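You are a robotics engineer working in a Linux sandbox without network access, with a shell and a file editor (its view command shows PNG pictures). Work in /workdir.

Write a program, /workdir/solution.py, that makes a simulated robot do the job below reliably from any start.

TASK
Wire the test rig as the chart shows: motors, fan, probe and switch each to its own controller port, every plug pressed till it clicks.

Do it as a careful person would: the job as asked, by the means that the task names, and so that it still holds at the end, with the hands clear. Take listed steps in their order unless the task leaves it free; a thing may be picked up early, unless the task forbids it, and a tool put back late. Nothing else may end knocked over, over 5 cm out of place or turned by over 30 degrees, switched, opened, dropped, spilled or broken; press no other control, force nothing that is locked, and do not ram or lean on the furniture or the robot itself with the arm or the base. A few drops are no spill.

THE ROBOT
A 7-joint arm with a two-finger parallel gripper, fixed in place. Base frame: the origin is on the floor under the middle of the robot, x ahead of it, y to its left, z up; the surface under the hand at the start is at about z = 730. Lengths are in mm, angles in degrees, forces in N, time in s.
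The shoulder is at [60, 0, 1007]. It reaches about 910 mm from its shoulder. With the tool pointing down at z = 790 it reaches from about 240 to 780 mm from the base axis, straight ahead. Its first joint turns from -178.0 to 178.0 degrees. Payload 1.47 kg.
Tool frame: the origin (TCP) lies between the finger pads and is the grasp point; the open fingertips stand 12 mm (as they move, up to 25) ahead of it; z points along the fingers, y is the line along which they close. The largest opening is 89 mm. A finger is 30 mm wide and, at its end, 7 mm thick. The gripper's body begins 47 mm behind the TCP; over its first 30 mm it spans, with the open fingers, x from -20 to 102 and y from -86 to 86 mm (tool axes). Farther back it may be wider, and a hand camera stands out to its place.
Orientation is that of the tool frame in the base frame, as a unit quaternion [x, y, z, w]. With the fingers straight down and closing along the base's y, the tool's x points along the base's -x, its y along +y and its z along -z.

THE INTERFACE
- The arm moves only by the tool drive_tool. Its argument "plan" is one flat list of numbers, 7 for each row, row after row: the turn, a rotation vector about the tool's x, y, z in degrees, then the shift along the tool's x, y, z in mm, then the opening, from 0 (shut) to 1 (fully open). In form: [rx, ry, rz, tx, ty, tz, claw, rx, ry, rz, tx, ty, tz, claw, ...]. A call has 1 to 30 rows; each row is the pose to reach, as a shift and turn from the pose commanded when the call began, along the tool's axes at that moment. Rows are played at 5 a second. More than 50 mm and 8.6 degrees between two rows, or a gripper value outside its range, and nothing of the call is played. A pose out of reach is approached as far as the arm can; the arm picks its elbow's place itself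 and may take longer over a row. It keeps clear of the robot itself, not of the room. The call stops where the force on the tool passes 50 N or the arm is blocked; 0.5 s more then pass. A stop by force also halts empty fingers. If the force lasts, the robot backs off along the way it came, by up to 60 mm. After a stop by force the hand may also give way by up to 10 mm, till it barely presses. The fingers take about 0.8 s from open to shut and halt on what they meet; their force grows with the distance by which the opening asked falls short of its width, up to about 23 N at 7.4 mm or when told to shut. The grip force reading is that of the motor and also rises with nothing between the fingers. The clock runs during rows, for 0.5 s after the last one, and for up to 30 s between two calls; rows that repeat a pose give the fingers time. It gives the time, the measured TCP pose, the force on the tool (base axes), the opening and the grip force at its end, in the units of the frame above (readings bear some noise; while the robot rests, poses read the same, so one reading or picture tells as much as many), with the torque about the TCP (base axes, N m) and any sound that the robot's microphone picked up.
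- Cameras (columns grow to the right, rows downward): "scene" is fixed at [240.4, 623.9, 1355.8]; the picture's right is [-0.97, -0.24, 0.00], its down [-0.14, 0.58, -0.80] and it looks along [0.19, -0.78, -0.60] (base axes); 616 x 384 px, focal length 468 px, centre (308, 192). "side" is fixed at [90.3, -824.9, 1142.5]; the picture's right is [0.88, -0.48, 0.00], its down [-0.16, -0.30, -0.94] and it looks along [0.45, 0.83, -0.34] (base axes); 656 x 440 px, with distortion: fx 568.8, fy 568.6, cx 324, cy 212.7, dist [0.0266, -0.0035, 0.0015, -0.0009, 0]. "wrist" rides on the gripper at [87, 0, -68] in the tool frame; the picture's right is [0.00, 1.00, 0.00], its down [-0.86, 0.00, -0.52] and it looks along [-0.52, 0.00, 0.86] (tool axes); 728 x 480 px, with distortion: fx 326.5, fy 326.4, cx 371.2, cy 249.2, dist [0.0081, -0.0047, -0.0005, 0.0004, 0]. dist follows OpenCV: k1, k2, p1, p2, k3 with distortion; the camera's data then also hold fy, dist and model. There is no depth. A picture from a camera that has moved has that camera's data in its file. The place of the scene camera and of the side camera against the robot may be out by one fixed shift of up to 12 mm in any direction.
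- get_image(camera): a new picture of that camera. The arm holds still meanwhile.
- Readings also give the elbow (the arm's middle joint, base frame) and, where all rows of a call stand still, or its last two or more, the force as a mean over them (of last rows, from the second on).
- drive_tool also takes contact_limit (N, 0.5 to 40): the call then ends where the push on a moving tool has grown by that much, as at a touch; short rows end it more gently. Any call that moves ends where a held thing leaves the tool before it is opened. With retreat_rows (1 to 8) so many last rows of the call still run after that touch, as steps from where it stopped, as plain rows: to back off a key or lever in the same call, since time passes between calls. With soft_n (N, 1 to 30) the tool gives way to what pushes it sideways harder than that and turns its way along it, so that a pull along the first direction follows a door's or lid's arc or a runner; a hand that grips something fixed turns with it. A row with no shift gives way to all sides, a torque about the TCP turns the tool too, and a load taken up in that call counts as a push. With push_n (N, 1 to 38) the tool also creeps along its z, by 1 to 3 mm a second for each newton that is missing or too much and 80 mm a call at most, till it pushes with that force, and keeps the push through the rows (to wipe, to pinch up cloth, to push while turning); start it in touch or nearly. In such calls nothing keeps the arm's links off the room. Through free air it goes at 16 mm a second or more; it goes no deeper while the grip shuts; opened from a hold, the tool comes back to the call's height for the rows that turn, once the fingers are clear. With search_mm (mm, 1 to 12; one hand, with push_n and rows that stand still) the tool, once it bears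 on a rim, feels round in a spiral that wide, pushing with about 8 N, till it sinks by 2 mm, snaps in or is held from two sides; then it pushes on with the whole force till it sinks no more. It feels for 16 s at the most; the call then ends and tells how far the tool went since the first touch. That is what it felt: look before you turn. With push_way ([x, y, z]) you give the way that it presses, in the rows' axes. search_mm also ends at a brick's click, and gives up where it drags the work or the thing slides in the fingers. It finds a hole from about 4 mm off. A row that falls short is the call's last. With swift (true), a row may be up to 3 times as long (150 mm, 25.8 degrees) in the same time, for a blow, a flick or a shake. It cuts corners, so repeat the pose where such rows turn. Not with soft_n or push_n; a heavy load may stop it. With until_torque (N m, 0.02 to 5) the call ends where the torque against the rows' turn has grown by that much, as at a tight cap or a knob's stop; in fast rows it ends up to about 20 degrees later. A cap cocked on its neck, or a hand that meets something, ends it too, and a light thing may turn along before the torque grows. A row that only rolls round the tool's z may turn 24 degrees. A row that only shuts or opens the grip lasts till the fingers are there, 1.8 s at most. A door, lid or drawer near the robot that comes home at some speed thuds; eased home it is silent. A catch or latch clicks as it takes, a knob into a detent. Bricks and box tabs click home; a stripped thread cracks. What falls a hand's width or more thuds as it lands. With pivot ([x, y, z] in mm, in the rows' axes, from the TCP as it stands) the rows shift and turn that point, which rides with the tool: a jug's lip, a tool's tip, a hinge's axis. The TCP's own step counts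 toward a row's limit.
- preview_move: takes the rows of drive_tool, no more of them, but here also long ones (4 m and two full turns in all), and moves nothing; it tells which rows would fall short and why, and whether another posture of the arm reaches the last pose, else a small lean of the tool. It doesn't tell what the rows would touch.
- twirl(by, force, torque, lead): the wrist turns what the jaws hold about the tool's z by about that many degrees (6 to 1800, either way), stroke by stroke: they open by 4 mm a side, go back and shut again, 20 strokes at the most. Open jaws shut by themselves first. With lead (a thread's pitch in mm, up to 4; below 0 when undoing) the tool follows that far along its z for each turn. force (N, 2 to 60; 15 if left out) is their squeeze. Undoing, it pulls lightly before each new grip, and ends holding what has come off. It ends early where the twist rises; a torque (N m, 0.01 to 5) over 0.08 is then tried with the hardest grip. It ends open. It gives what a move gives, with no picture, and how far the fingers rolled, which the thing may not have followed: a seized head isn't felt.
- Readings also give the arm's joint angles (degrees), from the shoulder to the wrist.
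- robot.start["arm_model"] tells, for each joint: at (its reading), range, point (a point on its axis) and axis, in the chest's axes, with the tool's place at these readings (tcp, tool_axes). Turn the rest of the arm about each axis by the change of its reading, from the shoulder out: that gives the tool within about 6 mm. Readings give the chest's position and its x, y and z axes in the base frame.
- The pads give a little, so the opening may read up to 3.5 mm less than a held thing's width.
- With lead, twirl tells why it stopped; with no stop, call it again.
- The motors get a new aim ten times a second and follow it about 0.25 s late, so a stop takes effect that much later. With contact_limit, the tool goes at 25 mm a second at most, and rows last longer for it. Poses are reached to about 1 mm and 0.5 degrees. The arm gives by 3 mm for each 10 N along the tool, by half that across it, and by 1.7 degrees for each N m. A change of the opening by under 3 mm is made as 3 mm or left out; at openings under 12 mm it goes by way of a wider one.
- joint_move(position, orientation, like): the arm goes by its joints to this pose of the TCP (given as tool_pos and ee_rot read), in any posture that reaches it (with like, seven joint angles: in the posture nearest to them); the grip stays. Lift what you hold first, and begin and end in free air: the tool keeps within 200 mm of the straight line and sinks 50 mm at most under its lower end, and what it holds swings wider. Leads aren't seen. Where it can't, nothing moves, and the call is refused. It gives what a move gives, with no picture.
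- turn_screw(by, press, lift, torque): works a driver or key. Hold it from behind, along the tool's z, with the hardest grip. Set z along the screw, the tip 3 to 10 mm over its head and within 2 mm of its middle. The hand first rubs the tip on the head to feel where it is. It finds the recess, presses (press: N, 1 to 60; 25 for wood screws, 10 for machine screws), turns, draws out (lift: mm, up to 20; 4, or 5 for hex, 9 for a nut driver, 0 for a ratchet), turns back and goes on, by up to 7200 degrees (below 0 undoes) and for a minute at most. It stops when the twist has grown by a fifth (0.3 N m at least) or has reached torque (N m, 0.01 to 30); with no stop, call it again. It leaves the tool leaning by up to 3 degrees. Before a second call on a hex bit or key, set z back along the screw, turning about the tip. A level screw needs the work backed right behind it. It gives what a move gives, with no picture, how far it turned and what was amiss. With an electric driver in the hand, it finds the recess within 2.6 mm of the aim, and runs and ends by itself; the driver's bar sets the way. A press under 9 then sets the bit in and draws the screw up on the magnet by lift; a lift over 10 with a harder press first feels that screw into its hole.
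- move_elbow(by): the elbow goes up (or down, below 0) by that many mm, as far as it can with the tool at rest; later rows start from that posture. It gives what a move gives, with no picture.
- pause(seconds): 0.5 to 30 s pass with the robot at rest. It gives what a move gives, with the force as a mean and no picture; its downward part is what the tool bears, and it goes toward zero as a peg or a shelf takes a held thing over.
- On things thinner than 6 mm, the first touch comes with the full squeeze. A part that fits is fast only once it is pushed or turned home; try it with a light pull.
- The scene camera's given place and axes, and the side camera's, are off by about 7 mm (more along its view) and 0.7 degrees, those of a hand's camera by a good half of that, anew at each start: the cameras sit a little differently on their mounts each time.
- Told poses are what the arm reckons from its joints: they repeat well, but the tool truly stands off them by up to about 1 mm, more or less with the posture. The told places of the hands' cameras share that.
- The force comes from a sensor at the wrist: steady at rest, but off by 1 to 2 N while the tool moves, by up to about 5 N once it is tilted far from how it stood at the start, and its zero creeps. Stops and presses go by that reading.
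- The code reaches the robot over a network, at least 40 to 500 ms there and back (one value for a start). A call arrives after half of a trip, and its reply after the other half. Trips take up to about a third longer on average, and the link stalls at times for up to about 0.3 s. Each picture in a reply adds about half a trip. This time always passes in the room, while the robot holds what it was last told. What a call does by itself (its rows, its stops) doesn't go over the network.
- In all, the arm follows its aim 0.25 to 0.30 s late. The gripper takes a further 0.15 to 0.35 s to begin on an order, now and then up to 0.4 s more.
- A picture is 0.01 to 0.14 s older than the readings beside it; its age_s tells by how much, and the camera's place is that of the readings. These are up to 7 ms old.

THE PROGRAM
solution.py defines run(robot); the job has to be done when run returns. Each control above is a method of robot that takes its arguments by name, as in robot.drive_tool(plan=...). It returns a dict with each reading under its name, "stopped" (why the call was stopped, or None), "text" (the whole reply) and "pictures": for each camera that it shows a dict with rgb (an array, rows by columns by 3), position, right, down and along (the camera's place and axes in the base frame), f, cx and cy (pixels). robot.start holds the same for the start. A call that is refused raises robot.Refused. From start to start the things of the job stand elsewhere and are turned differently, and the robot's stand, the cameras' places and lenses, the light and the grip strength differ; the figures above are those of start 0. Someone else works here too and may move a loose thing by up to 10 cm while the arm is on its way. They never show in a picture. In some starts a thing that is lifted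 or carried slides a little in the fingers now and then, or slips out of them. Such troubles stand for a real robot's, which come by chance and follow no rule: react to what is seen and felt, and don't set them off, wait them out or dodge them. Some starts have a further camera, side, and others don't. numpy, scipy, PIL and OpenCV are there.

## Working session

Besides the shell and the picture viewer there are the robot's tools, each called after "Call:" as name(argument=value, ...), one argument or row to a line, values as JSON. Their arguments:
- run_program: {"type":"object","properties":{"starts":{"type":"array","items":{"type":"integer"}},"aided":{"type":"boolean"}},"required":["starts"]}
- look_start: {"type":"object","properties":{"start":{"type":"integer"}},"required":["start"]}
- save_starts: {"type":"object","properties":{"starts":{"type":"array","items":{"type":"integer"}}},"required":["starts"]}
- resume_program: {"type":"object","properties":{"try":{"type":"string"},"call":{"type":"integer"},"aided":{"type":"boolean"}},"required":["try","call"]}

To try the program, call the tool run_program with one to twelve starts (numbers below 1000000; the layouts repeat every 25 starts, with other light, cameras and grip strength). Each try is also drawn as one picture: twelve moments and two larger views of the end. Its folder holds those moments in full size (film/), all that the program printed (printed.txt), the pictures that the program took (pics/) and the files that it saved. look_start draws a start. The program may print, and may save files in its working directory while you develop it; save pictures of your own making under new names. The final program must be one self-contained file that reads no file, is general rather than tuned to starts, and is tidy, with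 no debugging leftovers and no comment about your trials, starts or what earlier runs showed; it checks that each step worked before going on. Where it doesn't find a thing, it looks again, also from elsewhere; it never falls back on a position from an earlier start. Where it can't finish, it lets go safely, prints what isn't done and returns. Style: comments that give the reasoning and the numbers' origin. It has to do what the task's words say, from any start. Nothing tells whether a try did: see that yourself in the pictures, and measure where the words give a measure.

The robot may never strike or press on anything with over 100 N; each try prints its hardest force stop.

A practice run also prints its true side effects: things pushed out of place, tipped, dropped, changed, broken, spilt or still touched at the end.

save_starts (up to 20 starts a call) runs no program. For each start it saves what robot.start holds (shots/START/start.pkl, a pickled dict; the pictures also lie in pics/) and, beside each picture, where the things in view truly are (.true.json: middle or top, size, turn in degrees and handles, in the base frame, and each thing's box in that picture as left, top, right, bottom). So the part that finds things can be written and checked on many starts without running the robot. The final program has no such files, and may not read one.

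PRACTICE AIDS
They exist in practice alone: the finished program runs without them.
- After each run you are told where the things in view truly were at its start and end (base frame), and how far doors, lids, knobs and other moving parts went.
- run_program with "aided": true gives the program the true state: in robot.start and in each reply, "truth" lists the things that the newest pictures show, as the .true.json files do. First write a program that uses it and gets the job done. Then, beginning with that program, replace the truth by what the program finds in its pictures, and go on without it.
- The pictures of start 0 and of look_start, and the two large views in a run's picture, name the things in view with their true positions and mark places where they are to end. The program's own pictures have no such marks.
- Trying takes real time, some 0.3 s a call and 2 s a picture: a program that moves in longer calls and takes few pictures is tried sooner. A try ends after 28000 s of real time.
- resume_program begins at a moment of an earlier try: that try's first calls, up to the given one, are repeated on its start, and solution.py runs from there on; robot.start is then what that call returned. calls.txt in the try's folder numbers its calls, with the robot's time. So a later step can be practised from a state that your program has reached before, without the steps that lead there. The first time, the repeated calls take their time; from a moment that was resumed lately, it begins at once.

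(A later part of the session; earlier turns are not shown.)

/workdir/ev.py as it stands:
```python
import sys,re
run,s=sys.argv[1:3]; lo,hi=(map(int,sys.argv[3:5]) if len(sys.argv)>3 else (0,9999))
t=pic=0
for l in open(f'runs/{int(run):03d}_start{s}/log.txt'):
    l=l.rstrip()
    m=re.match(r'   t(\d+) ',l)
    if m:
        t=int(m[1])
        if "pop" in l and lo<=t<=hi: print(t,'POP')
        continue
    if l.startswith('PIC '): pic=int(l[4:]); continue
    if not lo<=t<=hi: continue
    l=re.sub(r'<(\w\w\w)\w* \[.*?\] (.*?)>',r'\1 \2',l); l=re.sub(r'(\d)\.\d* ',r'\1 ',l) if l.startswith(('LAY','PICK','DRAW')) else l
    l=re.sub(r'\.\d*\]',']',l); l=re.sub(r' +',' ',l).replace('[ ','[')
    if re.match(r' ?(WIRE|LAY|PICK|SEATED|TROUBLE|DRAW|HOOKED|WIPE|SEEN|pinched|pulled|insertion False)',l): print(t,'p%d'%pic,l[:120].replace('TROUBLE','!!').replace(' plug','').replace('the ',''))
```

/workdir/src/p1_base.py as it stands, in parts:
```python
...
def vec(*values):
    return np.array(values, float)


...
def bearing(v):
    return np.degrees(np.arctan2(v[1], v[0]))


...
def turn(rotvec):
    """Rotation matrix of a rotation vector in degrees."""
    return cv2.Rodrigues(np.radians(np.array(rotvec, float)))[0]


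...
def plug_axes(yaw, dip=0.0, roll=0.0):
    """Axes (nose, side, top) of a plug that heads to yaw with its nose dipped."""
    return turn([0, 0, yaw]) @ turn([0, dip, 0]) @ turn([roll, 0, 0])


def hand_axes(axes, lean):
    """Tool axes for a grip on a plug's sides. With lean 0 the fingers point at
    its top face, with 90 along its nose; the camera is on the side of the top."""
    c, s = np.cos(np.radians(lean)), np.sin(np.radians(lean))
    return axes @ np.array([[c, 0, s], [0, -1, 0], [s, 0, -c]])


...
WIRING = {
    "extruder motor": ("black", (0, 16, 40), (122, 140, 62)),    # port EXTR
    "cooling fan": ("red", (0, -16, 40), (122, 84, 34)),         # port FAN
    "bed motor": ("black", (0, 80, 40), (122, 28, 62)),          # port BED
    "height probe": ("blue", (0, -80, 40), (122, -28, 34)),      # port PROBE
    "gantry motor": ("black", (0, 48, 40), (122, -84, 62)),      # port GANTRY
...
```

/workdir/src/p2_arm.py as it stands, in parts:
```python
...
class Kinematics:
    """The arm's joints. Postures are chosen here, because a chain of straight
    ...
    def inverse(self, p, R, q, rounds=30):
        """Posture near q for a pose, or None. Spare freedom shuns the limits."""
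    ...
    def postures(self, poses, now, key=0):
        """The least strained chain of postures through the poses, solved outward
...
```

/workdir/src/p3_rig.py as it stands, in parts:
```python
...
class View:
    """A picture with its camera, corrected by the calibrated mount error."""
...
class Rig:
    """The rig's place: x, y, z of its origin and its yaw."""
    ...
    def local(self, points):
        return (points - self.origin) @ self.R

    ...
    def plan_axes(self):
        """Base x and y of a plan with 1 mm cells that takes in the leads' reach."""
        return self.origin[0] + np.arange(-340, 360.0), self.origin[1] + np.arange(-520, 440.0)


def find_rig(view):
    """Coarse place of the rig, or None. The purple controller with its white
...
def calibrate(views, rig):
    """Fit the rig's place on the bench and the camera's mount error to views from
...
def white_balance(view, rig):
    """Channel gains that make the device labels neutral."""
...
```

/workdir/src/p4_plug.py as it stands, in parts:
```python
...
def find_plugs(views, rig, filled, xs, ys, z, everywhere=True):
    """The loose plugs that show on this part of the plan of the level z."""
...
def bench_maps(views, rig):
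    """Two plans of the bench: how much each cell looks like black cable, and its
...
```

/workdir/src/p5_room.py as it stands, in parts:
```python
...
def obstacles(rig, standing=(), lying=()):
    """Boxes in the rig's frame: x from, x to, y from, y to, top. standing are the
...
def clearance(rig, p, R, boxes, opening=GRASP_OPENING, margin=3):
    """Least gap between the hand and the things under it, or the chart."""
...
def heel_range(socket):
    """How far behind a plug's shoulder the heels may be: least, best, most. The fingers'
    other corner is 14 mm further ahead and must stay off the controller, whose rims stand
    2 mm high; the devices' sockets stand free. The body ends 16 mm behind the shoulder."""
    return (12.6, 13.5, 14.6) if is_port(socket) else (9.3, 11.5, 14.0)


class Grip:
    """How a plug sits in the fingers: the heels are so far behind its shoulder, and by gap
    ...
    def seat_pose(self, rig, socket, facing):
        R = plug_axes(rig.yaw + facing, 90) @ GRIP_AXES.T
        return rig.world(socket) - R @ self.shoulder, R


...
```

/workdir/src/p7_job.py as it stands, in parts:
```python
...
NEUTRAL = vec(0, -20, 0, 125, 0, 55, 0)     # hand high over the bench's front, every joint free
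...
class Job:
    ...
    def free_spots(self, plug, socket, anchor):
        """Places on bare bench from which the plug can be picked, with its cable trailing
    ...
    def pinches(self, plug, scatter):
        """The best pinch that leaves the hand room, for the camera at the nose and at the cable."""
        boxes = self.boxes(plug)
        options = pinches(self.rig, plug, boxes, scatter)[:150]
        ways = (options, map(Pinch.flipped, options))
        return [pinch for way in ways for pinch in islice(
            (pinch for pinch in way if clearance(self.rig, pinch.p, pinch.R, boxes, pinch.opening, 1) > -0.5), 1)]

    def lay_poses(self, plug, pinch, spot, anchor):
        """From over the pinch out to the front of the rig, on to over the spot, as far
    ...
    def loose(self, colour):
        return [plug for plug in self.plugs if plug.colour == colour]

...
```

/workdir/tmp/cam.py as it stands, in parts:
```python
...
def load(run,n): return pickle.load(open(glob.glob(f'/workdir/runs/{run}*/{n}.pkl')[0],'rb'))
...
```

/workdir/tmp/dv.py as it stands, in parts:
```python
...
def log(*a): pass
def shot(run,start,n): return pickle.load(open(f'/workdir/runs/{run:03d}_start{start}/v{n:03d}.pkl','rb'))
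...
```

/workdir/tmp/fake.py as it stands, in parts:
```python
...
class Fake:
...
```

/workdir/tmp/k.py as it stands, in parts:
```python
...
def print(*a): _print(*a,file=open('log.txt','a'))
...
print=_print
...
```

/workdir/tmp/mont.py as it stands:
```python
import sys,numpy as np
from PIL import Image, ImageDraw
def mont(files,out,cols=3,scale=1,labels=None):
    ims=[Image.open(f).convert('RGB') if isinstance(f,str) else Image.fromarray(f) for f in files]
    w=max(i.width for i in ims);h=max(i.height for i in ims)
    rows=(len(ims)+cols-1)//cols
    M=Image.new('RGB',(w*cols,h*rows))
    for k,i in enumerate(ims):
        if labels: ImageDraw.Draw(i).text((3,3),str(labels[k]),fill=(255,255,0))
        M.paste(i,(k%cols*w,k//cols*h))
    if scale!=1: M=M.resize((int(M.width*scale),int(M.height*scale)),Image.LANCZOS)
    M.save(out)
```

```bash
cd /workdir && cat src/p1_base.py src/dev.py tmp/t24.py tmp/dv.py tmp/t17.py; python ev.py 21 14 | head -70
```

```text
import re
from itertools import islice, product

import cv2
import numpy as np
from scipy.ndimage import gaussian_filter, map_coordinates
from scipy.optimize import least_squares
from scipy.spatial.transform import Rotation

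# ---------------------------------------------------------------- geometry

UP = np.array([0.0, 0.0, 1.0])


def vec(*values):
    return np.array(values, float)


def unit(v):
    return v / np.linalg.norm(v)


def heading(degrees):
    """Level unit vector, turned from the base's x."""
    return vec(np.cos(np.radians(degrees)), np.sin(np.radians(degrees)), 0)


def bearing(v):
    return np.degrees(np.arctan2(v[1], v[0]))


def wrap(degrees):
    return (degrees + 180) % 360 - 180


def turn(rotvec):
    """Rotation matrix of a rotation vector in degrees."""
    return cv2.Rodrigues(np.radians(np.array(rotvec, float)))[0]


def turn_of(R):
    return Rotation.from_matrix(R).as_rotvec(degrees=True)


def plug_axes(yaw, dip=0.0, roll=0.0):
    """Axes (nose, side, top) of a plug that heads to yaw with its nose dipped."""
    return turn([0, 0, yaw]) @ turn([0, dip, 0]) @ turn([roll, 0, 0])


def hand_axes(axes, lean):
    """Tool axes for a grip on a plug's sides. With lean 0 the fingers point at
    its top face, with 90 along its nose; the camera is on the side of the top."""
    c, s = np.cos(np.radians(lean)), np.sin(np.radians(lean))
    return axes @ np.array([[c, 0, s], [0, -1, 0], [s, 0, -c]])


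# ------------------------------------------------- the things (measured, mm)

# Rig frame: origin on the bench under the middle of the controller's row of
# ports, x toward the devices, y along the row. Sizes were triangulated from
# hand-camera pictures.
BENCH_Z = 730.0
PLATE_TOP, CONTROLLER_TOP = 12.0, 38.0
NOSE_WIDTH = {"black": 12.0, "red": 7.0, "blue": 9.5, "yellow": 9.5}

# The chart: device -> lead colour, controller port, device socket (mouths).
WIRING = {
    "extruder motor": ("black", (0, 16, 40), (122, 140, 62)),    # port EXTR
    "cooling fan": ("red", (0, -16, 40), (122, 84, 34)),         # port FAN
    "bed motor": ("black", (0, 80, 40), (122, 28, 62)),          # port BED
    "height probe": ("blue", (0, -80, 40), (122, -28, 34)),      # port PROBE
    "gantry motor": ("black", (0, 48, 40), (122, -84, 62)),      # port GANTRY
    "end switch": ("yellow", (0, -48, 40), (122, -140, 34)),     # port STOP
}

# Plug frame: origin in the middle of the shoulder, x along the nose.
BODY_LENGTH, BODY_WIDTH, BODY_HEIGHT, NOSE_LENGTH = 16.0, 14.0, 10.0, 7.0
LEAD_LENGTH = 400.0


# The hand: tool frame.
FULL_OPENING = 89.0
CAMERA = vec(87, 0, -68)


import pickle, time
np.set_printoptions(suppress=True, linewidth=220, precision=1)
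_SHOTS = [0]
def log(*a):
    print(*a, file=open('log.txt', 'a'))
def keep(shot, reply):
    _SHOTS[0] += 1
    shot['n'] = _SHOTS[0]
    pickle.dump({**shot, 'truth': reply.get('truth')}, open('v%03d.pkl' % _SHOTS[0], 'wb'))
    log('PIC', _SHOTS[0])
from t17 import *
from fake import Fake
def job_for(run,s,last,filled,CC):
    j=Job(Fake(s%25)); j.rig,j.mount,j.gain=CC[s]; j.filled=list(filled)
    V=[View(shot(run,s,n),j.mount,j.gain) for n in range(last-4,last+1)]
    xs,ys=j.rig.plan_axes()
    j.plugs=find_plugs(V,j.rig,filled,xs[:-110],ys,740,False); j.black,j.room=bench_maps(V,j.rig); j.arm.q=NEUTRAL.copy(); return j
if __name__=='__main__':
  for s,last in ((2,235),(3,190),(8,279),(11,202),(6,164)):
    filled=[o[1] for o in overviews(17,s) if o[0]==last][0]
    j=job_for(17,s,last,filled,C); j.filled=[k for k in filled if k not in ((0,80,40),(122,28,62))]
    t=time.time(); pairs,odd=j.black_leads(); print(s,last,len(pairs),len(odd),round(time.time()-t,1))
    for plug in j.plugs:
      for anchor in (None,(0,80,40)):
        socket=(122,28,62) if anchor else (0,80,40)
        t=time.time(); r=j.route(plug,socket) is not None; op=j.pinches(plug,0)
        try:
            j.spots=[]
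            spot,pinch,chain=j.lay_plan(plug,op,socket,anchor) if op else (None,)*3
            print('  ',plug.colour,j.rig.local(plug.middle).round(),round(plug.yaw),r,len(op),anchor,spot and (j.rig.local(spot.middle).round(),round(spot.yaw),int(pinch.along)),round(time.time()-t,1))
        except Trouble as e: print('  ',plug,j.rig.local(plug.middle).round(),anchor,e,round(time.time()-t,1))
import glob,pickle,time,sys,os
exec(''.join(open(p).read() for p in sorted(glob.glob('/workdir/src/p[0-9]*.py'))))
from mont import *
np.set_printoptions(suppress=True,linewidth=200,precision=1)
def log(*a): pass
def shot(run,start,n): return pickle.load(open(f'/workdir/runs/{run:03d}_start{start}/v{n:03d}.pkl','rb'))
def calib(run,s):
    V=[View(shot(run,s,k)) for k in range(1,6)]; rig,m,e=calibrate(V,calibrate(V[:1],find_rig(V[0]))[0]); return rig,m,white_balance(V[0],rig)
from dv import *
from multiprocessing import Pool
def calib6(run,s):
    V=[View(shot(run,s,k)) for k in range(1,7)]; rig,m,e=calibrate(V,calibrate(V[:1],find_rig(V[0]))[0]); return rig,m,white_balance(V[0],rig)
def overviews(run,s):
    """last picture, filled sockets, SEEN string"""
    L=open(f'/workdir/runs/{run:03d}_start{s}/log.txt').read().splitlines(); out=[];last=0;filled=[];first=0
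    for l in L:
        if l.startswith('PIC '): last=int(l.split()[1])
        if l.startswith('SEATED'): filled=filled+[eval(l[7:l.index(')')+1])]
        if l.startswith('SEEN'): out.append((last,filled,l[5:]))
    return out
S=(2,3,4,6,8,11)
if not os.path.exists('cal17.pkl'):
    C={s:calib6(17,s) for s in S}; pickle.dump({s:(np.r_[r.origin,r.yaw],m,g) for s,(r,m,g) in C.items()},open('cal17.pkl','wb'))
C={s:(Rig(*r),m,g) for s,(r,m,g) in pickle.load(open('cal17.pkl','rb')).items()}
def one(a):
    s,(last,filled,seen)=a
    rig,m,g=C[s]
    V=[View(shot(17,s,n),m,g) for n in range(last-4,last+1)]
    xs,ys=rig.plan_axes()
    t=time.time();P=find_plugs(V,rig,filled,xs[:-110],ys,740,False)
    return s,last,len(filled),seen,''.join(sorted(p.colour[2] for p in P)),time.time()-t,[(p.colour,p.p,p.axes,p.score,p.views) for p in P],filled
if __name__=='__main__':
    jobs=[(s,o) for s in S for k,o in enumerate(overviews(17,s)) if k%3==0]
    res=Pool(os.cpu_count()).map(one,jobs); pickle.dump(res,open('res17.pkl','wb'))
    print(os.cpu_count(),len(res),'time',np.mean([r[5] for r in res]))
    old=new=0
    for s,last,nf,seen,now,t,P,_ in res:
        old+=len(seen)==12-nf; new+=len(now)==12-nf
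        if len(now)!=12-nf or len(seen)!=12-nf: print(s,last,12-nf,seen,'->',now,'' if len(now)==12-nf else '   <<<')
    print(old,new)
47 p11 SEEN 0 aaaaaaddlluu 0
47 p11 WIRE height probe 47
63 p14 PICK blu y-94 d-0 r1 s0 [-110 -278 3] (0, -80, 40)
123 p18 SEATED (0, -80, 40) 180
155 p23 SEEN 0 aaaaaaddllu 1
173 p26 LAY blu y116 d1 r2 s0 [-111 185 4 ] along 0 op 30 -> -128 [-185 -318 5 ]
192 p28  pinched along 0 op 30 high -0.6 width 14.1
228 p28  pulled 393 [1.1 0.5 -0]
251 p31 PICK blu y-129 d-0 r3 s0 [-184 -319 3] (122, -28, 34)
318 p35 SEATED (122, -28, 34) 180
349 p40 SEEN 0 aaaaaaddll 2
349 p40 WIRE end switch 349
364 p43 PICK yel y-84 d-2 r1 s0 [-138 -207 3] (0, -48, 40)
428 p47 SEATED (0, -48, 40) 180
463 p52 SEEN 0 aaaaaadl 3
485 p55 !! found no way to lay yellow out
524 p60 SEEN 0 aaaaaadl 3
544 p63 !! found no way to lay yellow out
611 p75 SEEN 1 aaaaaaddl 3
648 p78 !! found no way to lay yellow out
715 p90 SEEN 2 aaaaaaal 3
754 p93 !! found no way to lay yellow out
834 p105 SEEN 3 aaaaaadl 3
874 p108 !! found no way to lay yellow out
942 p120 SEEN 4 aaaaaadl 3
979 p123 !! found no way to lay yellow out
1040 p135 SEEN 5 aaaaaadl 3
1074 p138 !! found no way to lay yellow out
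1128 p150 SEEN 6 aaaaaaal 3
1153 p153 !! found no way to lay yellow out
1207 p165 SEEN 7 aaaaaaddl 3
1232 p168 !! found no way to lay yellow out
1281 p180 SEEN 8 aaaaaadl 3
1306 p183 !! found no way to lay yellow out
1339 p188 SEEN 0 aaaaaaddl 3
1339 p188 WIRE cooling fan 1339
1357 p191 LAY red y-91 d-1 r0 s0 [-232 -272 4] along 0 op 30 -> -81 [-191 -317 5 ]
1380 p193  pinched along 0 op 30 high -0.5 width 14.1
1410 p196 PICK red y-82 d1 r0 s0 [-190 -318 5 ] (0, -16, 40)
1491 p200 SEATED (0, -16, 40) 180
1526 p205 SEEN 0 aaaaaadl 4
1543 p208 !! found no way to lay red out
1575 p213 SEEN 0 aaaaaadl 4
1595 p216 !! found no way to lay red out
1660 p228 SEEN 1 aaaaaadl 4
1691 p231 !! found no way to lay red out
1745 p243 SEEN 2 aaaaaadl 4
1774 p246 !! found no way to lay red out
1844 p258 SEEN 3 aaaaaadl 4
1868 p261 !! found no way to lay red out
1924 p273 SEEN 4 aaaaaadl 4
1949 p276 !! found no way to lay red out
1998 p288 SEEN 5 aaaaaaal 4
1998 p288 !! a was not seen
2059 p300 SEEN 6 aaaaaadl 4
2083 p303 !! found no way to lay red out
2132 p315 SEEN 7 aaaaaadl 4
2157 p318 !! found no way to lay red out
2207 p330 SEEN 8 aaaaaadl 4
2231 p333 !! found no way to lay red out
2262 p338 SEEN 0 aaaaaadl 4
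2262 p338 WIRE extruder motor 2262
2276 p341 LAY bla y-75 d-2 r-0 s0 [-183 -249 4] along 0 op 30 -> -85 [-210 -317 5 ]
2298 p343  pinched along 0 op 30 high -1.0 width 14.1
2317 p343 WIRE gantry motor 2317
2317 p343 WIRE bed motor 2317
2317 p343 WIRE end switch 2317
2317 p343 WIRE cooling fan 2317
2317 p343 WIRE extruder motor 2317
2317 p343 WIRE gantry motor 2317
```

```bash
cd /workdir && sed -n 255,276p src/p7_job.py; cat tmp/fake.py; cat > tmp/t25.py <<'EOF'
from dv import *
from fake import Fake
from multiprocessing import Pool
def calib6(run,s):
    V=[View(shot(run,s,k)) for k in range(1,7)]; rig,m,e=calibrate(V,calibrate(V[:1],find_rig(V[0]))[0]); return rig,m,white_balance(V[0],rig)
def _c(a):
    r,m,g=calib6(*a); return np.r_[r.origin,r.yaw],m,g
def cal(run,s):
    f=f'/workdir/tmp/cal_{run}_{s}.pkl'
    if not os.path.exists(f): pickle.dump(_c((run,s)),open(f,'wb'))
    r,m,g=pickle.load(open(f,'rb')); return Rig(*r),m,g
def overviews(run,s):
    L=open(f'/workdir/runs/{run:03d}_start{s}/log.txt').read().splitlines(); out=[];last=0;filled=[];first=0
    for l in L:
        if l.startswith('PIC '): last=int(l.split()[1])
        if l.startswith('SEATED'): filled=filled+[eval(l[7:l.index(')')+1])]
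        if l.startswith('SEEN'): out.append((last,filled,l[5:]))
    return out
def job_for(run,s,last,n=5):
    filled=[o[1] for o in overviews(run,s) if o[0]==last][0]
    j=Job(Fake(s%25)); j.rig,j.mount,j.gain=cal(run,s); j.filled=list(filled)
    V=[View(shot(run,s,k),j.mount,j.gain) for k in range(last-n+1,last+1)]
    xs,ys=j.rig.plan_axes()
    j.plugs=find_plugs(V,j.rig,filled,xs[:-110],ys,740,False); j.black,j.room=bench_maps(V,j.rig); j.arm.q=NEUTRAL.copy(); j.V=V; return j
if __name__=='__main__':
    for s,last,colour,name in ((14,52,'yellow','end switch'),(14,205,'red','cooling fan')):
        j=job_for(21,s,last); print(j.rig.origin)
        _,anchor,socket=WIRING[name]
        plug=j.loose(colour)[0]; print(plug,j.rig.local(plug.middle))
        op=j.pinches(plug,0); print(len(op))
        j.spots=[]
        sp=list(j.free_spots(plug,socket,anchor)); print('spots',len(sp),[(j.rig.local(p.middle)[:2].round(),round(p.yaw)) for p in sp[:8]])
        g=Grip(heel_range(socket)[1],False); seat=g.seat_pose(j.rig,socket,180)
        print('clear',clearance(j.rig,*seat,obstacles(j.rig,j.filled),g.width), j.kinematics.postures([seat],NEUTRAL))
EOF
cd tmp && python t25.py
```

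```text
            plans = [(*self.kinematics.postures(self.lay_poses(plug, pinch, spot, anchor), self.arm.q, key=1), pinch) for pinch in options]
            chain, _, pinch = min(plans, key=lambda plan: plan[1])
            if chain:
                self.spots.append(spot.p)
                return spot, pinch, chain
        raise Trouble(f"found no way to lay the {plug.colour} plug out")

    def lead(self, pose, posture):
        """Straight on with a lead in the fingers, feeling for a snag."""
        arm = self.arm
        arm.move(*pose, step=15, contact_limit=5)
        if arm.touched:
            raise Trouble("a lead has snagged")
        if abs(arm.q - posture).max() > 40 or np.linalg.norm(arm.p - pose[0]) > 10:
            arm.swing(posture)

    def lay_out(self, plug, socket, anchor, scatter):
        """Take the plug from above, lay it where it can be picked, and return about how it lies."""
        arm = self.arm
        options = self.pinches(plug, scatter)
        if not options:
            return self.draw_off(plug)
from dv import *
class Fake:
    class Refused(Exception): pass
    def __init__(s,n): s.start=pickle.load(open(f'/workdir/shots/{n}/start.pkl','rb'))
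def job_for(run,s,last,C):
    j=Job(Fake(s%25)); j.rig,j.mount,j.gain=C[s]
    V=[View(shot(run,s,n),j.mount,j.gain) for n in range(last-4,last+1)]
    j.plugs=find_plugs(V,j.rig); j.black,j.room=bench_maps(V,j.rig); j.arm.q=NEUTRAL.copy(); return j
[497.7 -65.4 730. ]
<yellow [261.8 105.  739.7] y141 d3 r-13 s0.83> [-236.3  169.9    9.7]
2
spots 109 [(array([-146., -318.]), -119), (array([-185.,  194.]), 127), (array([-146.,  218.]), 119), (array([-166.,  218.]), 122), (array([-166., -318.]), -122), (array([-205.,  194.]), 130), (array([ -88., -342.]), -107), (array([-127., -318.]), -115)]
clear 4.1105687442822045 ([array([ 18.3,  33.9, -40.7, 118.6,  81.7,  27. ,  94.8])], np.float64(0.4413390454925988))
[497.7 -65.4 730. ]
<red [258.8  68.9 734. ] y156 d-1 r-4 s0.76> [-239.3  133.8    4. ]
2
spots 106 [(array([-127., -293.]), -115), (array([-146., -293.]), -118), (array([-166.,  243.]), 122), (array([-205.,  219.]), 131), (array([-107., -293.]), -111), (array([ -68., -317.]), -103), (array([-185.,  219.]), 128), (array([ -88., -317.]), -106)]
clear 4.1105687442822045 ([array([ -64.4,   46.3,   64.6,  126.7,  -96.2,   31.7, -111.3])], np.float64(0.598957144325845))
```

```bash
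cd /workdir && sed -n 250,256p src/p7_job.py; cat > tmp/t26.py <<'EOF'
from t25 import *
for s,last,colour,name in ((14,52,'yellow','end switch'),(14,205,'red','cooling fan')):
    j=job_for(21,s,last); K=j.kinematics
    print(K.low,K.high)
    _,anchor,socket=WIRING[name]
    plug=j.loose(colour)[0]; print(plug,j.rig.local(plug.middle))
    op=j.pinches(plug,0); j.spots=[]
    for spot in islice(j.free_spots(plug,socket,anchor),4):
      for pinch in op:
        poses=j.lay_poses(plug,pinch,spot,anchor)
        print('spot',j.rig.local(spot.middle).round(),round(spot.yaw), K.postures(poses,NEUTRAL,key=1)[1])
        for p,R in poses:
            c,cost=K.postures([(p,R)],NEUTRAL)
            print('    ',p.round(),round(bearing(R[:,0])),c and c[0].round(),round(cost,1))
      break
EOF
cd tmp && python t26.py
```

```text
    def lay_plan(self, plug, options, socket, anchor):
        """The best spot that one of these pinches can bring the plug to: the spot, the
        pinch and its postures."""
        for spot in islice(self.free_spots(plug, socket, anchor), 15):
            plans = [(*self.kinematics.postures(self.lay_poses(plug, pinch, spot, anchor), self.arm.q, key=1), pinch) for pinch in options]
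            chain, _, pinch = min(plans, key=lambda plan: plan[1])
[-171. -112. -171.    8. -171.   10. -171.] [171. 114. 171. 163. 171. 140. 171.]
<yellow [261.8 105.  739.7] y141 d3 r-13 s0.83> [-236.3  169.9    9.7]
spot [-146. -318.    5.] -119 inf
     [262. 105. 869.] 141 [ 102. -104.  -61.  163.  -66.  111.  -55.] 3.4
     [262. 105. 759.] 141 None inf
     [262. 105. 810.] 141 None inf
     [262. 105. 810.] 166 None inf
     [291. -58. 810.] -169 None inf
     [ 321. -220.  810.] -144 [-46.  -7.   7. 154.   1.  32. 102.] 0.8
     [ 351. -383.  810.] -119 [-37.  16. -16. 125.   7.  39.  61.] 0.2
     [ 310. -459.  810.] -119 [-55.  22.  -6. 116.   4.  42.  55.] 0.1
     [ 351. -383.  755.] -119 [-35.  24. -17. 126.  13.  32.  56.] 0.2
spot [-146. -318.    5.] -119 inf
     [262. 105. 869.] -39 [ 102. -104.  -61.  163.  -66.  111.  126.] 3.6
     [262. 105. 759.] -39 None inf
     [262. 105. 810.] -39 None inf
     [262. 105. 810.] -14 None inf
     [291. -58. 810.] 11 None inf
     [ 321. -220.  810.] 36 [-33.  -7.  -7. 155.  -2.  32. -75.] 0.7
     [ 351. -383.  810.] 61 [ -62.   16.    9.  125.   -4.   39. -111.] 0.3
     [ 310. -459.  810.] 61 [ -76.   23.   15.  116.   -8.   43. -117.] 0.3
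     [ 351. -383.  755.] 61 [-82.  27.  29. 125. -23.  33. -98.] 0.3
[-171. -112. -171.    8. -171.   10. -171.] [171. 114. 171. 163. 171. 140. 171.]
<red [258.8  68.9 734. ] y156 d-1 r-4 s0.76> [-239.3  133.8    4. ]
spot [-127. -293.    5.] -115 inf
     [259.  69. 869.] 156 None inf
     [259.  69. 759.] 156 None inf
     [259.  69. 810.] 156 None inf
     [259.  69. 810.] 179 None inf
     [296. -73. 810.] -159 None inf
     [ 333. -216.  810.] -137 [-43.  -6.   5. 153.   1.  33.  98.] 0.7
     [ 370. -358.  810.] -115 [-35.  15. -14. 127.   6.  38.  62.] 0.2
     [ 333. -438.  810.] -115 [-52.  21.  -6. 117.   3.  42.  54.] 0.1
     [ 370. -358.  755.] -115 [-34.  23. -15. 128.  11.  31.  58.] 0.2
spot [-127. -293.    5.] -115 inf
     [259.  69. 869.] -24 None inf
     [259.  69. 759.] -24 None inf
     [259.  69. 810.] -24 None inf
     [259.  69. 810.] -1 None inf
     [296. -73. 810.] 21 None inf
     [ 333. -216.  810.] 43 [-32.  -6.  -7. 153.  -1.  33. -80.] 0.7
     [ 370. -358.  810.] 65 [ -58.   15.    9.  127.   -4.   38. -112.] 0.3
     [ 333. -438.  810.] 65 [ -73.   22.   15.  117.   -8.   42. -117.] 0.3
     [ 370. -358.  755.] 65 [-80.  26.  30. 127. -24.  33. -97.] 0.3
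```

```bash
cd /workdir && cat > tmp/t27.py <<'EOF'
from t25 import *
import json
f=Fake(0); print(f.start['arm_model']['range'])
K=Kinematics(f.start); K.high[3]=178
for z in (755,790,850):
  for r in (200,220,240,260,280,300,320):
    for lean in (0,-10,-20):
        R=turn([0,-lean,0])@hand_axes(plug_axes(0),0)
        q=K.inverse(vec(r,0,z),R,vec(0,0,0,150,0,40,0),60)
        print((z,r,lean,R[:,2].round(1)[0]),None if q is None else q.round()[[1,3,5]],end='  ')
    print()
rs=[]
for s in range(25):
    T={}
    for fn in glob.glob(f'/workdir/shots/{s}/**/*.true.json',recursive=True):
        d=json.load(open(fn)); d=d if isinstance(d,list) else d.get('things',d)
        for t in d:
            if 'plug' in t['name']: T[t['name']]=t.get('middle') or t.get('top')
    L=sorted((round(np.hypot(*p[:2])),round(p[0]),round(p[1])) for p in T.values()); print(s,len(L),L[:3])
EOF
cd tmp && python t27.py
```

```text
[[-175.0, 175.0], [-116.0, 118.0], [-175.0, 175.0], [-3.0, 181.0], [-175.0, 175.0], [-95.0, 178.0], [-175.0, 175.0]]
(755, 200, 0, np.float64(0.0)) None  (755, 200, -10, np.float64(-0.2)) None  (755, 200, -20, np.float64(-0.3)) [-19. 177.  42.]  
(755, 220, 0, np.float64(0.0)) None  (755, 220, -10, np.float64(-0.2)) [-57. 177.  65.]  (755, 220, -20, np.float64(-0.3)) [-15. 173.  41.]  
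(755, 240, 0, np.float64(0.0)) None  (755, 240, -10, np.float64(-0.2)) [-22. 178.  34.]  (755, 240, -20, np.float64(-0.3)) [-11. 170.  41.]  
(755, 260, 0, np.float64(0.0)) [-51. 177.  52.]  (755, 260, -10, np.float64(-0.2)) [-15. 174.  31.]  (755, 260, -20, np.float64(-0.3)) [ -7. 166.  41.]  
(755, 280, 0, np.float64(0.0)) [-35. 174.  37.]  (755, 280, -10, np.float64(-0.2)) [-11. 171.  31.]  (755, 280, -20, np.float64(-0.3)) [ -3. 162.  42.]  
(755, 300, 0, np.float64(0.0)) [-13. 175.  18.]  (755, 300, -10, np.float64(-0.2)) [ -7. 167.  31.]  (755, 300, -20, np.float64(-0.3)) [ -0. 158.  42.]  
(755, 320, 0, np.float64(0.0)) [ -9. 171.  18.]  (755, 320, -10, np.float64(-0.2)) [ -4. 163.  31.]  (755, 320, -20, np.float64(-0.3)) [  3. 154.  43.]  
(790, 200, 0, np.float64(0.0)) None  (790, 200, -10, np.float64(-0.2)) [-96. 178. 103.]  (790, 200, -20, np.float64(-0.3)) [-31. 176.  55.]  
(790, 220, 0, np.float64(0.0)) None  (790, 220, -10, np.float64(-0.2)) [-65. 176.  74.]  (790, 220, -20, np.float64(-0.3)) [-25. 173.  53.]  
(790, 240, 0, np.float64(0.0)) None  (790, 240, -10, np.float64(-0.2)) [-32. 177.  45.]  (790, 240, -20, np.float64(-0.3)) [-20. 169.  51.]  
(790, 260, 0, np.float64(0.0)) [-63. 177.  65.]  (790, 260, -10, np.float64(-0.2)) [-26. 174.  43.]  (790, 260, -20, np.float64(-0.3)) [-16. 165.  51.]  
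(790, 280, 0, np.float64(0.0)) [-36. 176.  38.]  (790, 280, -10, np.float64(-0.2)) [-21. 170.  41.]  (790, 280, -20, np.float64(-0.3)) [-11. 161.  50.]  
(790, 300, 0, np.float64(0.0)) [-24. 175.  30.]  (790, 300, -10, np.float64(-0.2)) [-16. 166.  40.]  (790, 300, -20, np.float64(-0.3)) [ -8. 157.  50.]  
(790, 320, 0, np.float64(0.0)) [-19. 171.  28.]  (790, 320, -10, np.float64(-0.2)) [-12. 162.  40.]  (790, 320, -20, np.float64(-0.3)) [ -4. 153.  51.]  
(850, 200, 0, np.float64(0.0)) None  (850, 200, -10, np.float64(-0.2)) [-67. 177.  79.]  (850, 200, -20, np.float64(-0.3)) [-44. 171.  73.]  
(850, 220, 0, np.float64(0.0)) [-99. 178. 100.]  (850, 220, -10, np.float64(-0.2)) [-53. 176.  67.]  (850, 220, -20, np.float64(-0.3)) [-38. 168.  70.]  
(850, 240, 0, np.float64(0.0)) [-76. 177.  78.]  (850, 240, -10, np.float64(-0.2)) [-46. 172.  63.]  (850, 240, -20, np.float64(-0.3)) [-32. 165.  67.]  
(850, 260, 0, np.float64(0.0)) [-53. 177.  56.]  (850, 260, -10, np.float64(-0.2)) [-39. 169.  60.]  (850, 260, -20, np.float64(-0.3)) [-27. 161.  66.]  
(850, 280, 0, np.float64(0.0)) [-45. 174.  51.]  (850, 280, -10, np.float64(-0.2)) [-33. 166.  57.]  (850, 280, -20, np.float64(-0.3)) [-22. 158.  64.]  
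(850, 300, 0, np.float64(0.0)) [-39. 171.  48.]  (850, 300, -10, np.float64(-0.2)) [-28. 162.  56.]  (850, 300, -20, np.float64(-0.3)) [-18. 154.  64.]  
(850, 320, 0, np.float64(0.0)) [-33. 167.  45.]  (850, 320, -10, np.float64(-0.2)) [-23. 159.  54.]  (850, 320, -20, np.float64(-0.3)) [-14. 150.  63.]  Traceback (most recent call last):
  File "/workdir/tmp/t27.py", line 19, in <module>
    L=sorted((round(np.hypot(*p[:2])),round(p[0]),round(p[1])) for p in T.values()); print(s,len(L),L[:3])
  File "/workdir/tmp/t27.py", line 19, in <genexpr>
    L=sorted((round(np.hypot(*p[:2])),round(p[0]),round(p[1])) for p in T.values()); print(s,len(L),L[:3])
                              ~^^^^
TypeError: 'NoneType' object is not subscriptable
```

```bash
cd /workdir; grep -h "^refused" runs/*/log.txt | awk '{print}' | sed 's/\.[0-9]*//g' | sort | uniq | shuf -n 25 --random-source=solution.py; python - <<'EOF'
import glob,re,collections
c=collections.Counter()
for f in glob.glob('runs/*/log.txt'):
    for l in open(f):
        m=re.search(r' q \[(.*?)\]',l)
        if m:
            q=m[1].split()
            if len(q)==7 and float(q[3])>158: c[int(float(q[3]))]+=1
print(sorted(c.items()))
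EOF
python - <<'EOF'
import json,glob
fn=glob.glob('/workdir/shots/3/**/*.true.json',recursive=True)[0]
d=json.load(open(fn)); print(str(d)[:900])
EOF
```

```text
refused [-52 -53  74 122  50  59    2] it found no way there; nothing moved
refused [-44 -45  29 142  30  62 -30 ]
refused [ 136    80 -119  147   -0    65   69]
refused [-50 -50  64 134  47  66  -9] it found no way there; nothing moved
refused [-48 -49  68  130  46  66   -3 ] it found no way there; nothing moved
refused [-55 -50  70 131  55   45 -13 ] it found no way there; nothing moved
refused [-55 -45   76 122  44  64   1] it found no way there; nothing moved
refused [-106   34   104   163    49   40  -133]
refused [-44 -40  27 141   37  53 -38] it found no way there; nothing moved
refused [-46 -58   58 143  57  50 -20]
refused [  90    69 -147  117   59  104  133]
refused [121   64 -97 147  85  47 146]
refused [-49 -41  51 134  49  44 -25] it found no way there; nothing moved
refused [-41  -39  31 137  22  66 -24] it found no way there; nothing moved
refused [ 108   66 -120  143   79   81  100]
refused [-37 -60  56 145  53  50 -11]
refused [ 119   72  -127  152   -6   56   69]
refused [-47 -49  41 139  38   65 -24] it found no way there; nothing moved
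refused [-54 -48  69  130  46  59  -7] it found no way there; nothing moved
refused [-54 -50  71 126  49  62   -3] it found no way there; nothing moved
refused [ 110   50  -120  154   71   80    55]
refused [-47 -51  25 146  31  67 -37 ] it found no way there; nothing moved
refused [-42 -44  28 142  28  61 -28] it found no way there; nothing moved
refused [ 58 -57 -24 125 -26  102   36]
refused [-47 -42  29  141  38  56 -39] it found no way there; nothing moved
{'time_s': 0.0, 'things': [{'name': 'black motor lead', 'centre': [645.0, 229.0, 732.0], 'corners': [[546.0, 245.0, 735.0], [549.0, 201.0, 735.0], [727.0, 214.0, 732.0], [725.0, 250.0, 732.0]], 'top_z': 735.0, 'box': [259, 253, 313, 349]}, {'name': 'motor lead plug', 'centre': [533.0, 244.0, 735.0], 'size': [14.0, 10.0, 29.0], 'yaw': -86.0, 'tilt': 90, 'foot_top_z': [730.0, 740.0], 'box': [283, 233, 297, 254]}, {'name': 'motor lead plug', 'centre': [536.0, 200.0, 735.0], 'size': [14.0, 10.0, 29.0], 'yaw': -86.0, 'tilt': 90, 'foot_top_z': [730.0, 740.0], 'box': [250, 235, 265, 256]}, {'name': 'red fan lead', 'centre': [288.0, -21.0, 732.0], 'corners': [[287.0, 177.0, 735.0], [290.0, -219.0, 735.0], [290.0, -219.0, 735.0], [287.0, 177.0, 735.0]], 'top_z': 735.0, 'box': [-7, -1, 182, 16]}, {'name': 'fan lead plug', 'centre': [287.0, 191.0, 735.0], 'size': [14.0, 10.0, 29.0], 'yaw': -180.0, Traceback (most recent call last):
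  File "<stdin>", line 8, in <module>
ValueError: could not convert string to float: '146.2,'
```

```bash
cd /workdir && python - <<'EOF'
import glob,re,collections,json,numpy as np
c=collections.Counter()
for f in glob.glob('runs/*/*.txt'):
    for l in open(f):
        m=re.search(r'(?: q|joint angles.?:?) \[(.*?)\]',l)
        if m:
            q=m[1].replace(',',' ').split()
            if len(q)==7 and float(q[3])>158: c[int(float(q[3]))]+=1
print(sorted(c.items()))
for s in range(25):
    T=set()
    for fn in glob.glob(f'/workdir/shots/{s}/**/*.true.json',recursive=True):
        for t in json.load(open(fn))['things']:
            if 'plug' in t['name']: T.add((round(np.hypot(*t['centre'][:2])),round(t['centre'][0]),round(t['centre'][1]),t['yaw']))
    print(s,len(T),sorted(T)[:3])
EOF
```

```text
[(158, 1), (159, 267), (160, 305), (161, 391), (162, 240), (163, 423), (164, 274), (165, 5), (166, 9), (167, 12), (168, 15), (169, 3), (170, 2)]
0 10 [(317, 312, 55, -169.0), (360, 290, -214, -10.0), (422, 372, 200, 169.0)]
1 10 [(400, 369, 155, -176.0), (402, 396, 68, -162.0), (479, 398, -267, 4.0)]
2 10 [(411, 365, -188, 0.0), (436, 367, 235, 180.0), (499, 443, 230, -171.0)]
3 10 [(345, 287, 191, -180.0), (371, 290, -232, 0.0), (376, 351, 134, -163.0)]
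4 10 [(388, 332, 200, -179.0), (406, 339, -223, 1.0), (432, 382, -202, 0.0)]
5 10 [(408, 383, -142, 0.0), (462, 417, 198, -170.0), (474, 382, 281, -180.0)]
6 10 [(429, 413, -116, -4.0), (477, 426, 214, 175.0), (483, 436, -207, 6.0)]
7 10 [(377, 333, -177, 1.0), (383, 373, 85, -166.0), (409, 327, 246, -179.0)]
8 10 [(357, 294, 203, -178.0), (370, 302, -214, -13.0), (414, 414, 4, 131.0)]
9 10 [(428, 416, 100, -175.0), (430, 396, -168, 1.0), (463, 387, 255, -179.0)]
10 10 [(403, 372, -155, 1.0), (441, 378, 227, -169.0), (451, 363, 268, -179.0)]
11 10 [(358, 327, -145, 8.0), (374, 344, 147, -175.0), (400, 287, 278, -175.0)]
12 10 [(369, 347, -126, -6.0), (443, 416, 152, 144.0), (447, 336, 295, -174.0)]
13 10 [(300, 234, 187, -180.0), (334, 237, -236, 0.0), (345, 278, -204, -2.0)]
14 10 [(284, 271, 85, 179.0), (378, 375, 50, 126.0), (422, 415, 78, 176.0)]
15 10 [(327, 319, -73, -5.0), (371, 333, -164, -5.0), (450, 371, 255, 176.0)]
16 10 [(279, 221, 171, -175.0), (361, 261, -250, 5.0), (378, 301, -229, -9.0)]
17 10 [(238, 189, 145, -158.0), (328, 293, -147, 10.0), (354, 228, 271, -171.0)]
18 10 [(445, 388, 218, -179.0), (445, 410, 172, -173.0), (448, 398, -205, 1.0)]
19 10 [(304, 267, 146, -178.0), (313, 300, 88, 180.0), (395, 281, -277, 2.0)]
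20 10 [(300, 248, -168, 3.0), (341, 226, 255, -177.0), (353, 285, 208, -179.0)]
21 10 [(306, 270, -144, -2.0), (378, 339, -167, 0.0), (397, 282, 279, 178.0)]
22 10 [(413, 390, -136, -1.0), (441, 425, 119, -163.0), (488, 395, 287, 179.0)]
23 10 [(294, 281, 87, 176.0), (303, 239, -187, -4.0), (359, 270, 236, 176.0)]
24 10 [(284, 216, 184, -174.0), (294, 256, 144, -170.0), (351, 260, -236, 6.0)]
```

```bash
cd /workdir && cat > ev.py <<'EOF'
import sys,re
run,s=sys.argv[1:3]; lo,hi=(map(int,sys.argv[3:5]) if len(sys.argv)>3 else (0,9999))
t=pic=0; out=[]; filled=0
for l in open(f'runs/{int(run):03d}_start{s}/log.txt'):
    l=l.rstrip()
    m=re.match(r'   t(\d+) ',l)
    if m:
        t=int(m[1])
        if "pop" in l and lo<=t<=hi: out.append((t,pic,'POP'))
        if "force" in l and lo<=t<=hi and re.search(r'passed|over 50|50 N',l): out.append((t,pic,'FORCE STOP'))
        continue
    if l.startswith('PIC '): pic=int(l[4:]); continue
    if not lo<=t<=hi: continue
    l=re.sub(r'<(\w\w\w)\w* \[.*?\] (.*?) s[\d.]+>',r'\1 \2',l)
    l=re.sub(r'(\d)\.\d*',r'\1',l) if l.startswith(('LAY','PICK','DRAW')) else l
    l=re.sub(r' +',' ',l).replace('[ ','[').replace(' ]',']').replace('d-0','d0').replace('r-0','r0').replace(' d0','').replace(' r0','').replace(' along 0 op 30','')
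    if l.startswith('SEEN'):
        _,k,seen,n=(l.split(' ')+[''])[:4]
        if len(seen)+int(n or 0)==12: continue
    if l.startswith('SEATED'): l='OK'
    if l.startswith('WIRE'):
        if t>2300: continue
        l=l.split()[1].upper()
    elif l.startswith(' pinched'):
        w=float(l.split()[-1])
        if 13.3<w<14.7: continue
        l='w%.1f'%w
    elif not re.match(r' ?(LAY|PICK|OK|TROUBLE|DRAW|HOOKED|WIPE|SEEN|insertion False)',l): continue
    l=re.sub(r' \((\d+), -?\d+, \d+\)',lambda m:' port' if m[1]=='0' else ' dev',l)
    l=l[:100].replace('TROUBLE','!!').replace(' plug','').replace('the ','')
    if out and out[-1][2].startswith(l) and l!='OK': out[-1]=(*out[-1][:2],out[-1][2]+'+'); continue
    out.append((t,pic,l))
print(' | '.join(l if l=='OK' or l.isupper() and l!='POP' else f'{t} p{p} {l}' for t,p,l in out))
EOF
for s in 13 15 16 17; do echo "== $s"; python ev.py 21 $s; done
```

```text
== 13
HEIGHT | 60 p14 PICK blu y-92 [-131 -281 4] port | OK | 179 p26 LAY blu y111 d3 [-104 186 4] -> -128 [-185 -318 5] | 259 p31 PICK blu y-129 r1 [-183 -320 4] dev | OK | END | 379 p43 PICK yel y-75 d-1 [-63 -290 4] port | OK | 504 p55 !! found no way to lay yellow out+++ | 881 p108 LAY yel y91 d-1 r1 [-155 128 4] along -3 op 30 -> -107 [-87 -342 5] | 971 p113 PICK yel y-109 r1 [-87 -348 4] dev | OK | COOLING | 1100 p125 !! found no way to lay red out | 1169 p133 LAY red y-89 d-1 [-211 -221 4] -> -115 [-186 -267 5] | 1222 p138 PICK red y-110 r1 [-185 -270 4] port | OK | 1339 p149 !! found no way to lay red out+++++ | 1797 p228 !! a was not seen | 1886 p243 !! found no way to lay red out++ | EXTRUDER | 2090 p281 LAY bla y89 [-157 234 3] -> 91 [-109 242 5] | 2142 p286 PICK bla y88 [-109 243 3] port | OK | 2247 p298 LAY bla y-101 d-2 r1 [-180 -193 4] -> -123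 [-165 -243 5] | 2306 p303 PICK bla y-118 r1 [-171 -259 4] dev | OK | 2415 p312 SEEN 0 aaaa 7
== 15
HEIGHT | 56 p14 PICK blu y-93 d-1 r-1 [-124 -283 4] port | OK | 156 p26 LAY blu y95 d1 r2 [-79 139 3] -> -128 [-185 -318 5] | 231 p31 PICK blu y-130 d1 r-1 [-201 -326 3] dev | 252 p34 !! blue does not show between fingers | 270 p37 LAY blu y-130 d1 r1 [-203 -329 4] along -3 op 30 -> -116 [-126 -342 5] | 278 p38 !! blue is no longer where it was | 314 p50 SEEN 1 aaaaaaddll 1 | 314 p50 !! a was not seen | 369 p62 SEEN 2 aaaaaaddll 1 | 369 p62 !! a was not seen | 434 p74 SEEN 3 aaaaaaddll 1 | 434 p74 !! a was not seen | 496 p86 SEEN 4 aaaaaaddll 1 | 496 p86 !! a was not seen+ | 623 p110 SEEN 6 aaaaaaddll 1 | 623 p110 !! a was not seen | 689 p122 SEEN 7 aaaaaaddll 1 | 689 p122 !! a was not seen | END | 758 p130 PICK yel y-77 d1 r-1 [-46 -349 3] port | OK | 866 p142 PICK yel y-59 d4 r-11 [-117 -246 5] dev | 1059 p146  insertion False (0, -1.3) 3 | 1080 p146 !! yellow did not go in | 1105 p149 PICK yel y-177 d-3 r18 [-88 -255 4] dev | 1166 p153 !! something lies under fingers beside yellow | 1181 p156 LAY yel y-159 d8 r77 [-76 -255 8] along 15 op 30 -> -107 [-87 -342 5] | 1202 p158 w9.9 | 1241 p161 PICK yel y-109 d-4 r-54 [-92 -367 7] dev | OK | HOOKED [671. -70.3 868.7] [0.2 1.4 1.9] | COOLING | 1389 p173 LAY red y89 d1 r1 [-210 260 3] -> 76 [-112 242 5] | 1441 p178 PICK red y67 d-1 r1 [-111 244 3] port | OK | 1542 p190 LAY red y175 d-15 r2 [-236 -155 2] along 9 op 30 -> -126 [-185 -268 5] | 1604 p195 PICK red y-153 d3 r2 [-186 -270 3] dev | OK | EXTRUDER | 1718 p207 PICK bla y-98 d1 r1 [-218 -248 3] port | OK | 1839 p220 PICK bla y159 d3 r1 [-181 202 3] dev | OK | GANTRY | 1953 p232 LAY bla y169 r2 [-49 -283 4] -> -172 [-82 -349 5] | 2008 p237 PICK bla y-174 [-82 -349 4] port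 | OK | 2111 p249 LAY bla y-153 d15 r-9 [-51 -183 6] along 15 op 30 -> -119 [-146 -218 5] | 2174 p254 PICK bla y-148 d-2 r4 [-152 -226 3] dev | OK | BED | 2283 p266 LAY bla y148 d1 r1 [42 259 4] -> 162 [-82 247 5]
== 16
HEIGHT | 53 p14 LAY blu y-99 d-1 [-148 -264 3] -> -101 [-168 -342 5] | 96 p19 PICK blu y-103 d2 [-167 -342 3] port | OK | 183 p31 PICK blu y81 d1 r-1 [-97 72 4] dev | OK | 276 p40 SEEN 0 aaaaaddll 2 | END | 286 p43 LAY yel y-85 r-2 [-107 -282 4] -> -97 [-149 -292 5] | 330 p48 PICK yel y-98 d-3 r-2 [-148 -293 3] port | OK | 412 p57 SEEN 0 aaaaaddl 3 | 428 p60 LAY yel y143 d3 r1 [-150 166 5] -> -107 [-87 -342 5] | 448 p62 w4.7 | 500 p65 !! yellow does not show from near | 542 p73 PICK yel y-125 r-13 [-37 -372 6] dev | 574 p76 !! yellow cannot reach its socket in this grip | 596 p79 LAY yel y-126 r-13 [-36 -372 6] along -3 op 30 -> -116 [-106 -267 5] | 661 p84 PICK yel y-114 d15 r-5 [-108 -270 5] dev | 740 p88  insertion False (-1.5, 0) 1 | 757 p88 !! yellow did not go in | 773 p91 PICK yel y-156 r-22 [-116 -263 6] dev | OK | COOLING | 884 p103 LAY red y-85 d-3 [-187 -285 2] -> -78 [-151 -342 5] | 931 p108 PICK red y-78 d-1 r-1 [-150 -344 4] port | OK | 1034 p119 !! found no way to lay red out++++++ | 1448 p208 SEEN 6 aaaaaadl 5 | 1471 p210 !! found no way to lay red out++ | EXTRUDER | 1640 p246 LAY bla y-148 r-1 [72 -250 4] -> -147 [-63 -345 5] | 1692 p251 PICK bla y-146 r-1 [-62 -346 4] port | OK | 1780 p263 LAY bla y-116 d4 r-64 [19 -181 13] -> -111 [-107 -267 5] | 1798 p265 w10.1 | 1837 p268 PICK bla y-157 d2 r-11 [-101 -229 5] dev | 1898 p273 !! got no good grip on black | 1911 p276 LAY bla y-157 d-9 r-22 [-82 -222 9] -> -128 [-185 -218 5] | 1929 p278 w17.2 | 1964 p281 LAY bla y-173 d2 [-179 -212 4] -> -102 [-68 -292 5] | 2015 p286 LAY bla y-47 d1 r-2 [-59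 -276 4] -> 132 [-204 244 5] | 2088 p291 LAY bla y78 d-8 r-11 [-199 231 5] -> 119 [-126 243 5] | 2146 p296 LAY bla y25 d-1 r-10 [-57 211 5] -> 143 [-203 170 5] | 2207 p301 !! found no way to lay black out++
== 17
HEIGHT | 53 p14 PICK blu y101 d2 r-1 [-98 186 4] port | OK | 148 p26 PICK blu y-151 d3 r-89 [-91 -277 5] dev | OK | END | 244 p38 PICK yel y85 r-1 [-87 190 3] port | OK | 348 p50 PICK yel y-164 d-1 r2 [-129 -260 3] dev | OK | COOLING | 454 p62 LAY red y-80 r-1 [-160 -300 4] -> -108 [-207 -342 5] | 501 p67 PICK red y-108 [-207 -343 3] port | OK | 605 p78 !! found no way to lay red out+++++++++ | EXTRUDER | 1352 p205 LAY bla y99 r-1 [-220 234 4] -> 114 [-166 242 5] | 1408 p210 LAY bla y96 r1 [-166 250 4] -> 83 [-70 242 5] | 1458 p215 PICK bla y69 d3 [-69 246 4] port | OK | 1569 p226 !! found no way to lay black out+++++++++ | COOLING | 2188 p353 PICK red y-110 d2 r1 [-127 -13 4] dev | 2232 p356 POP | 2235 p356 POP | OK | 2334 p369 SEEN 1 aaaaad 5
```

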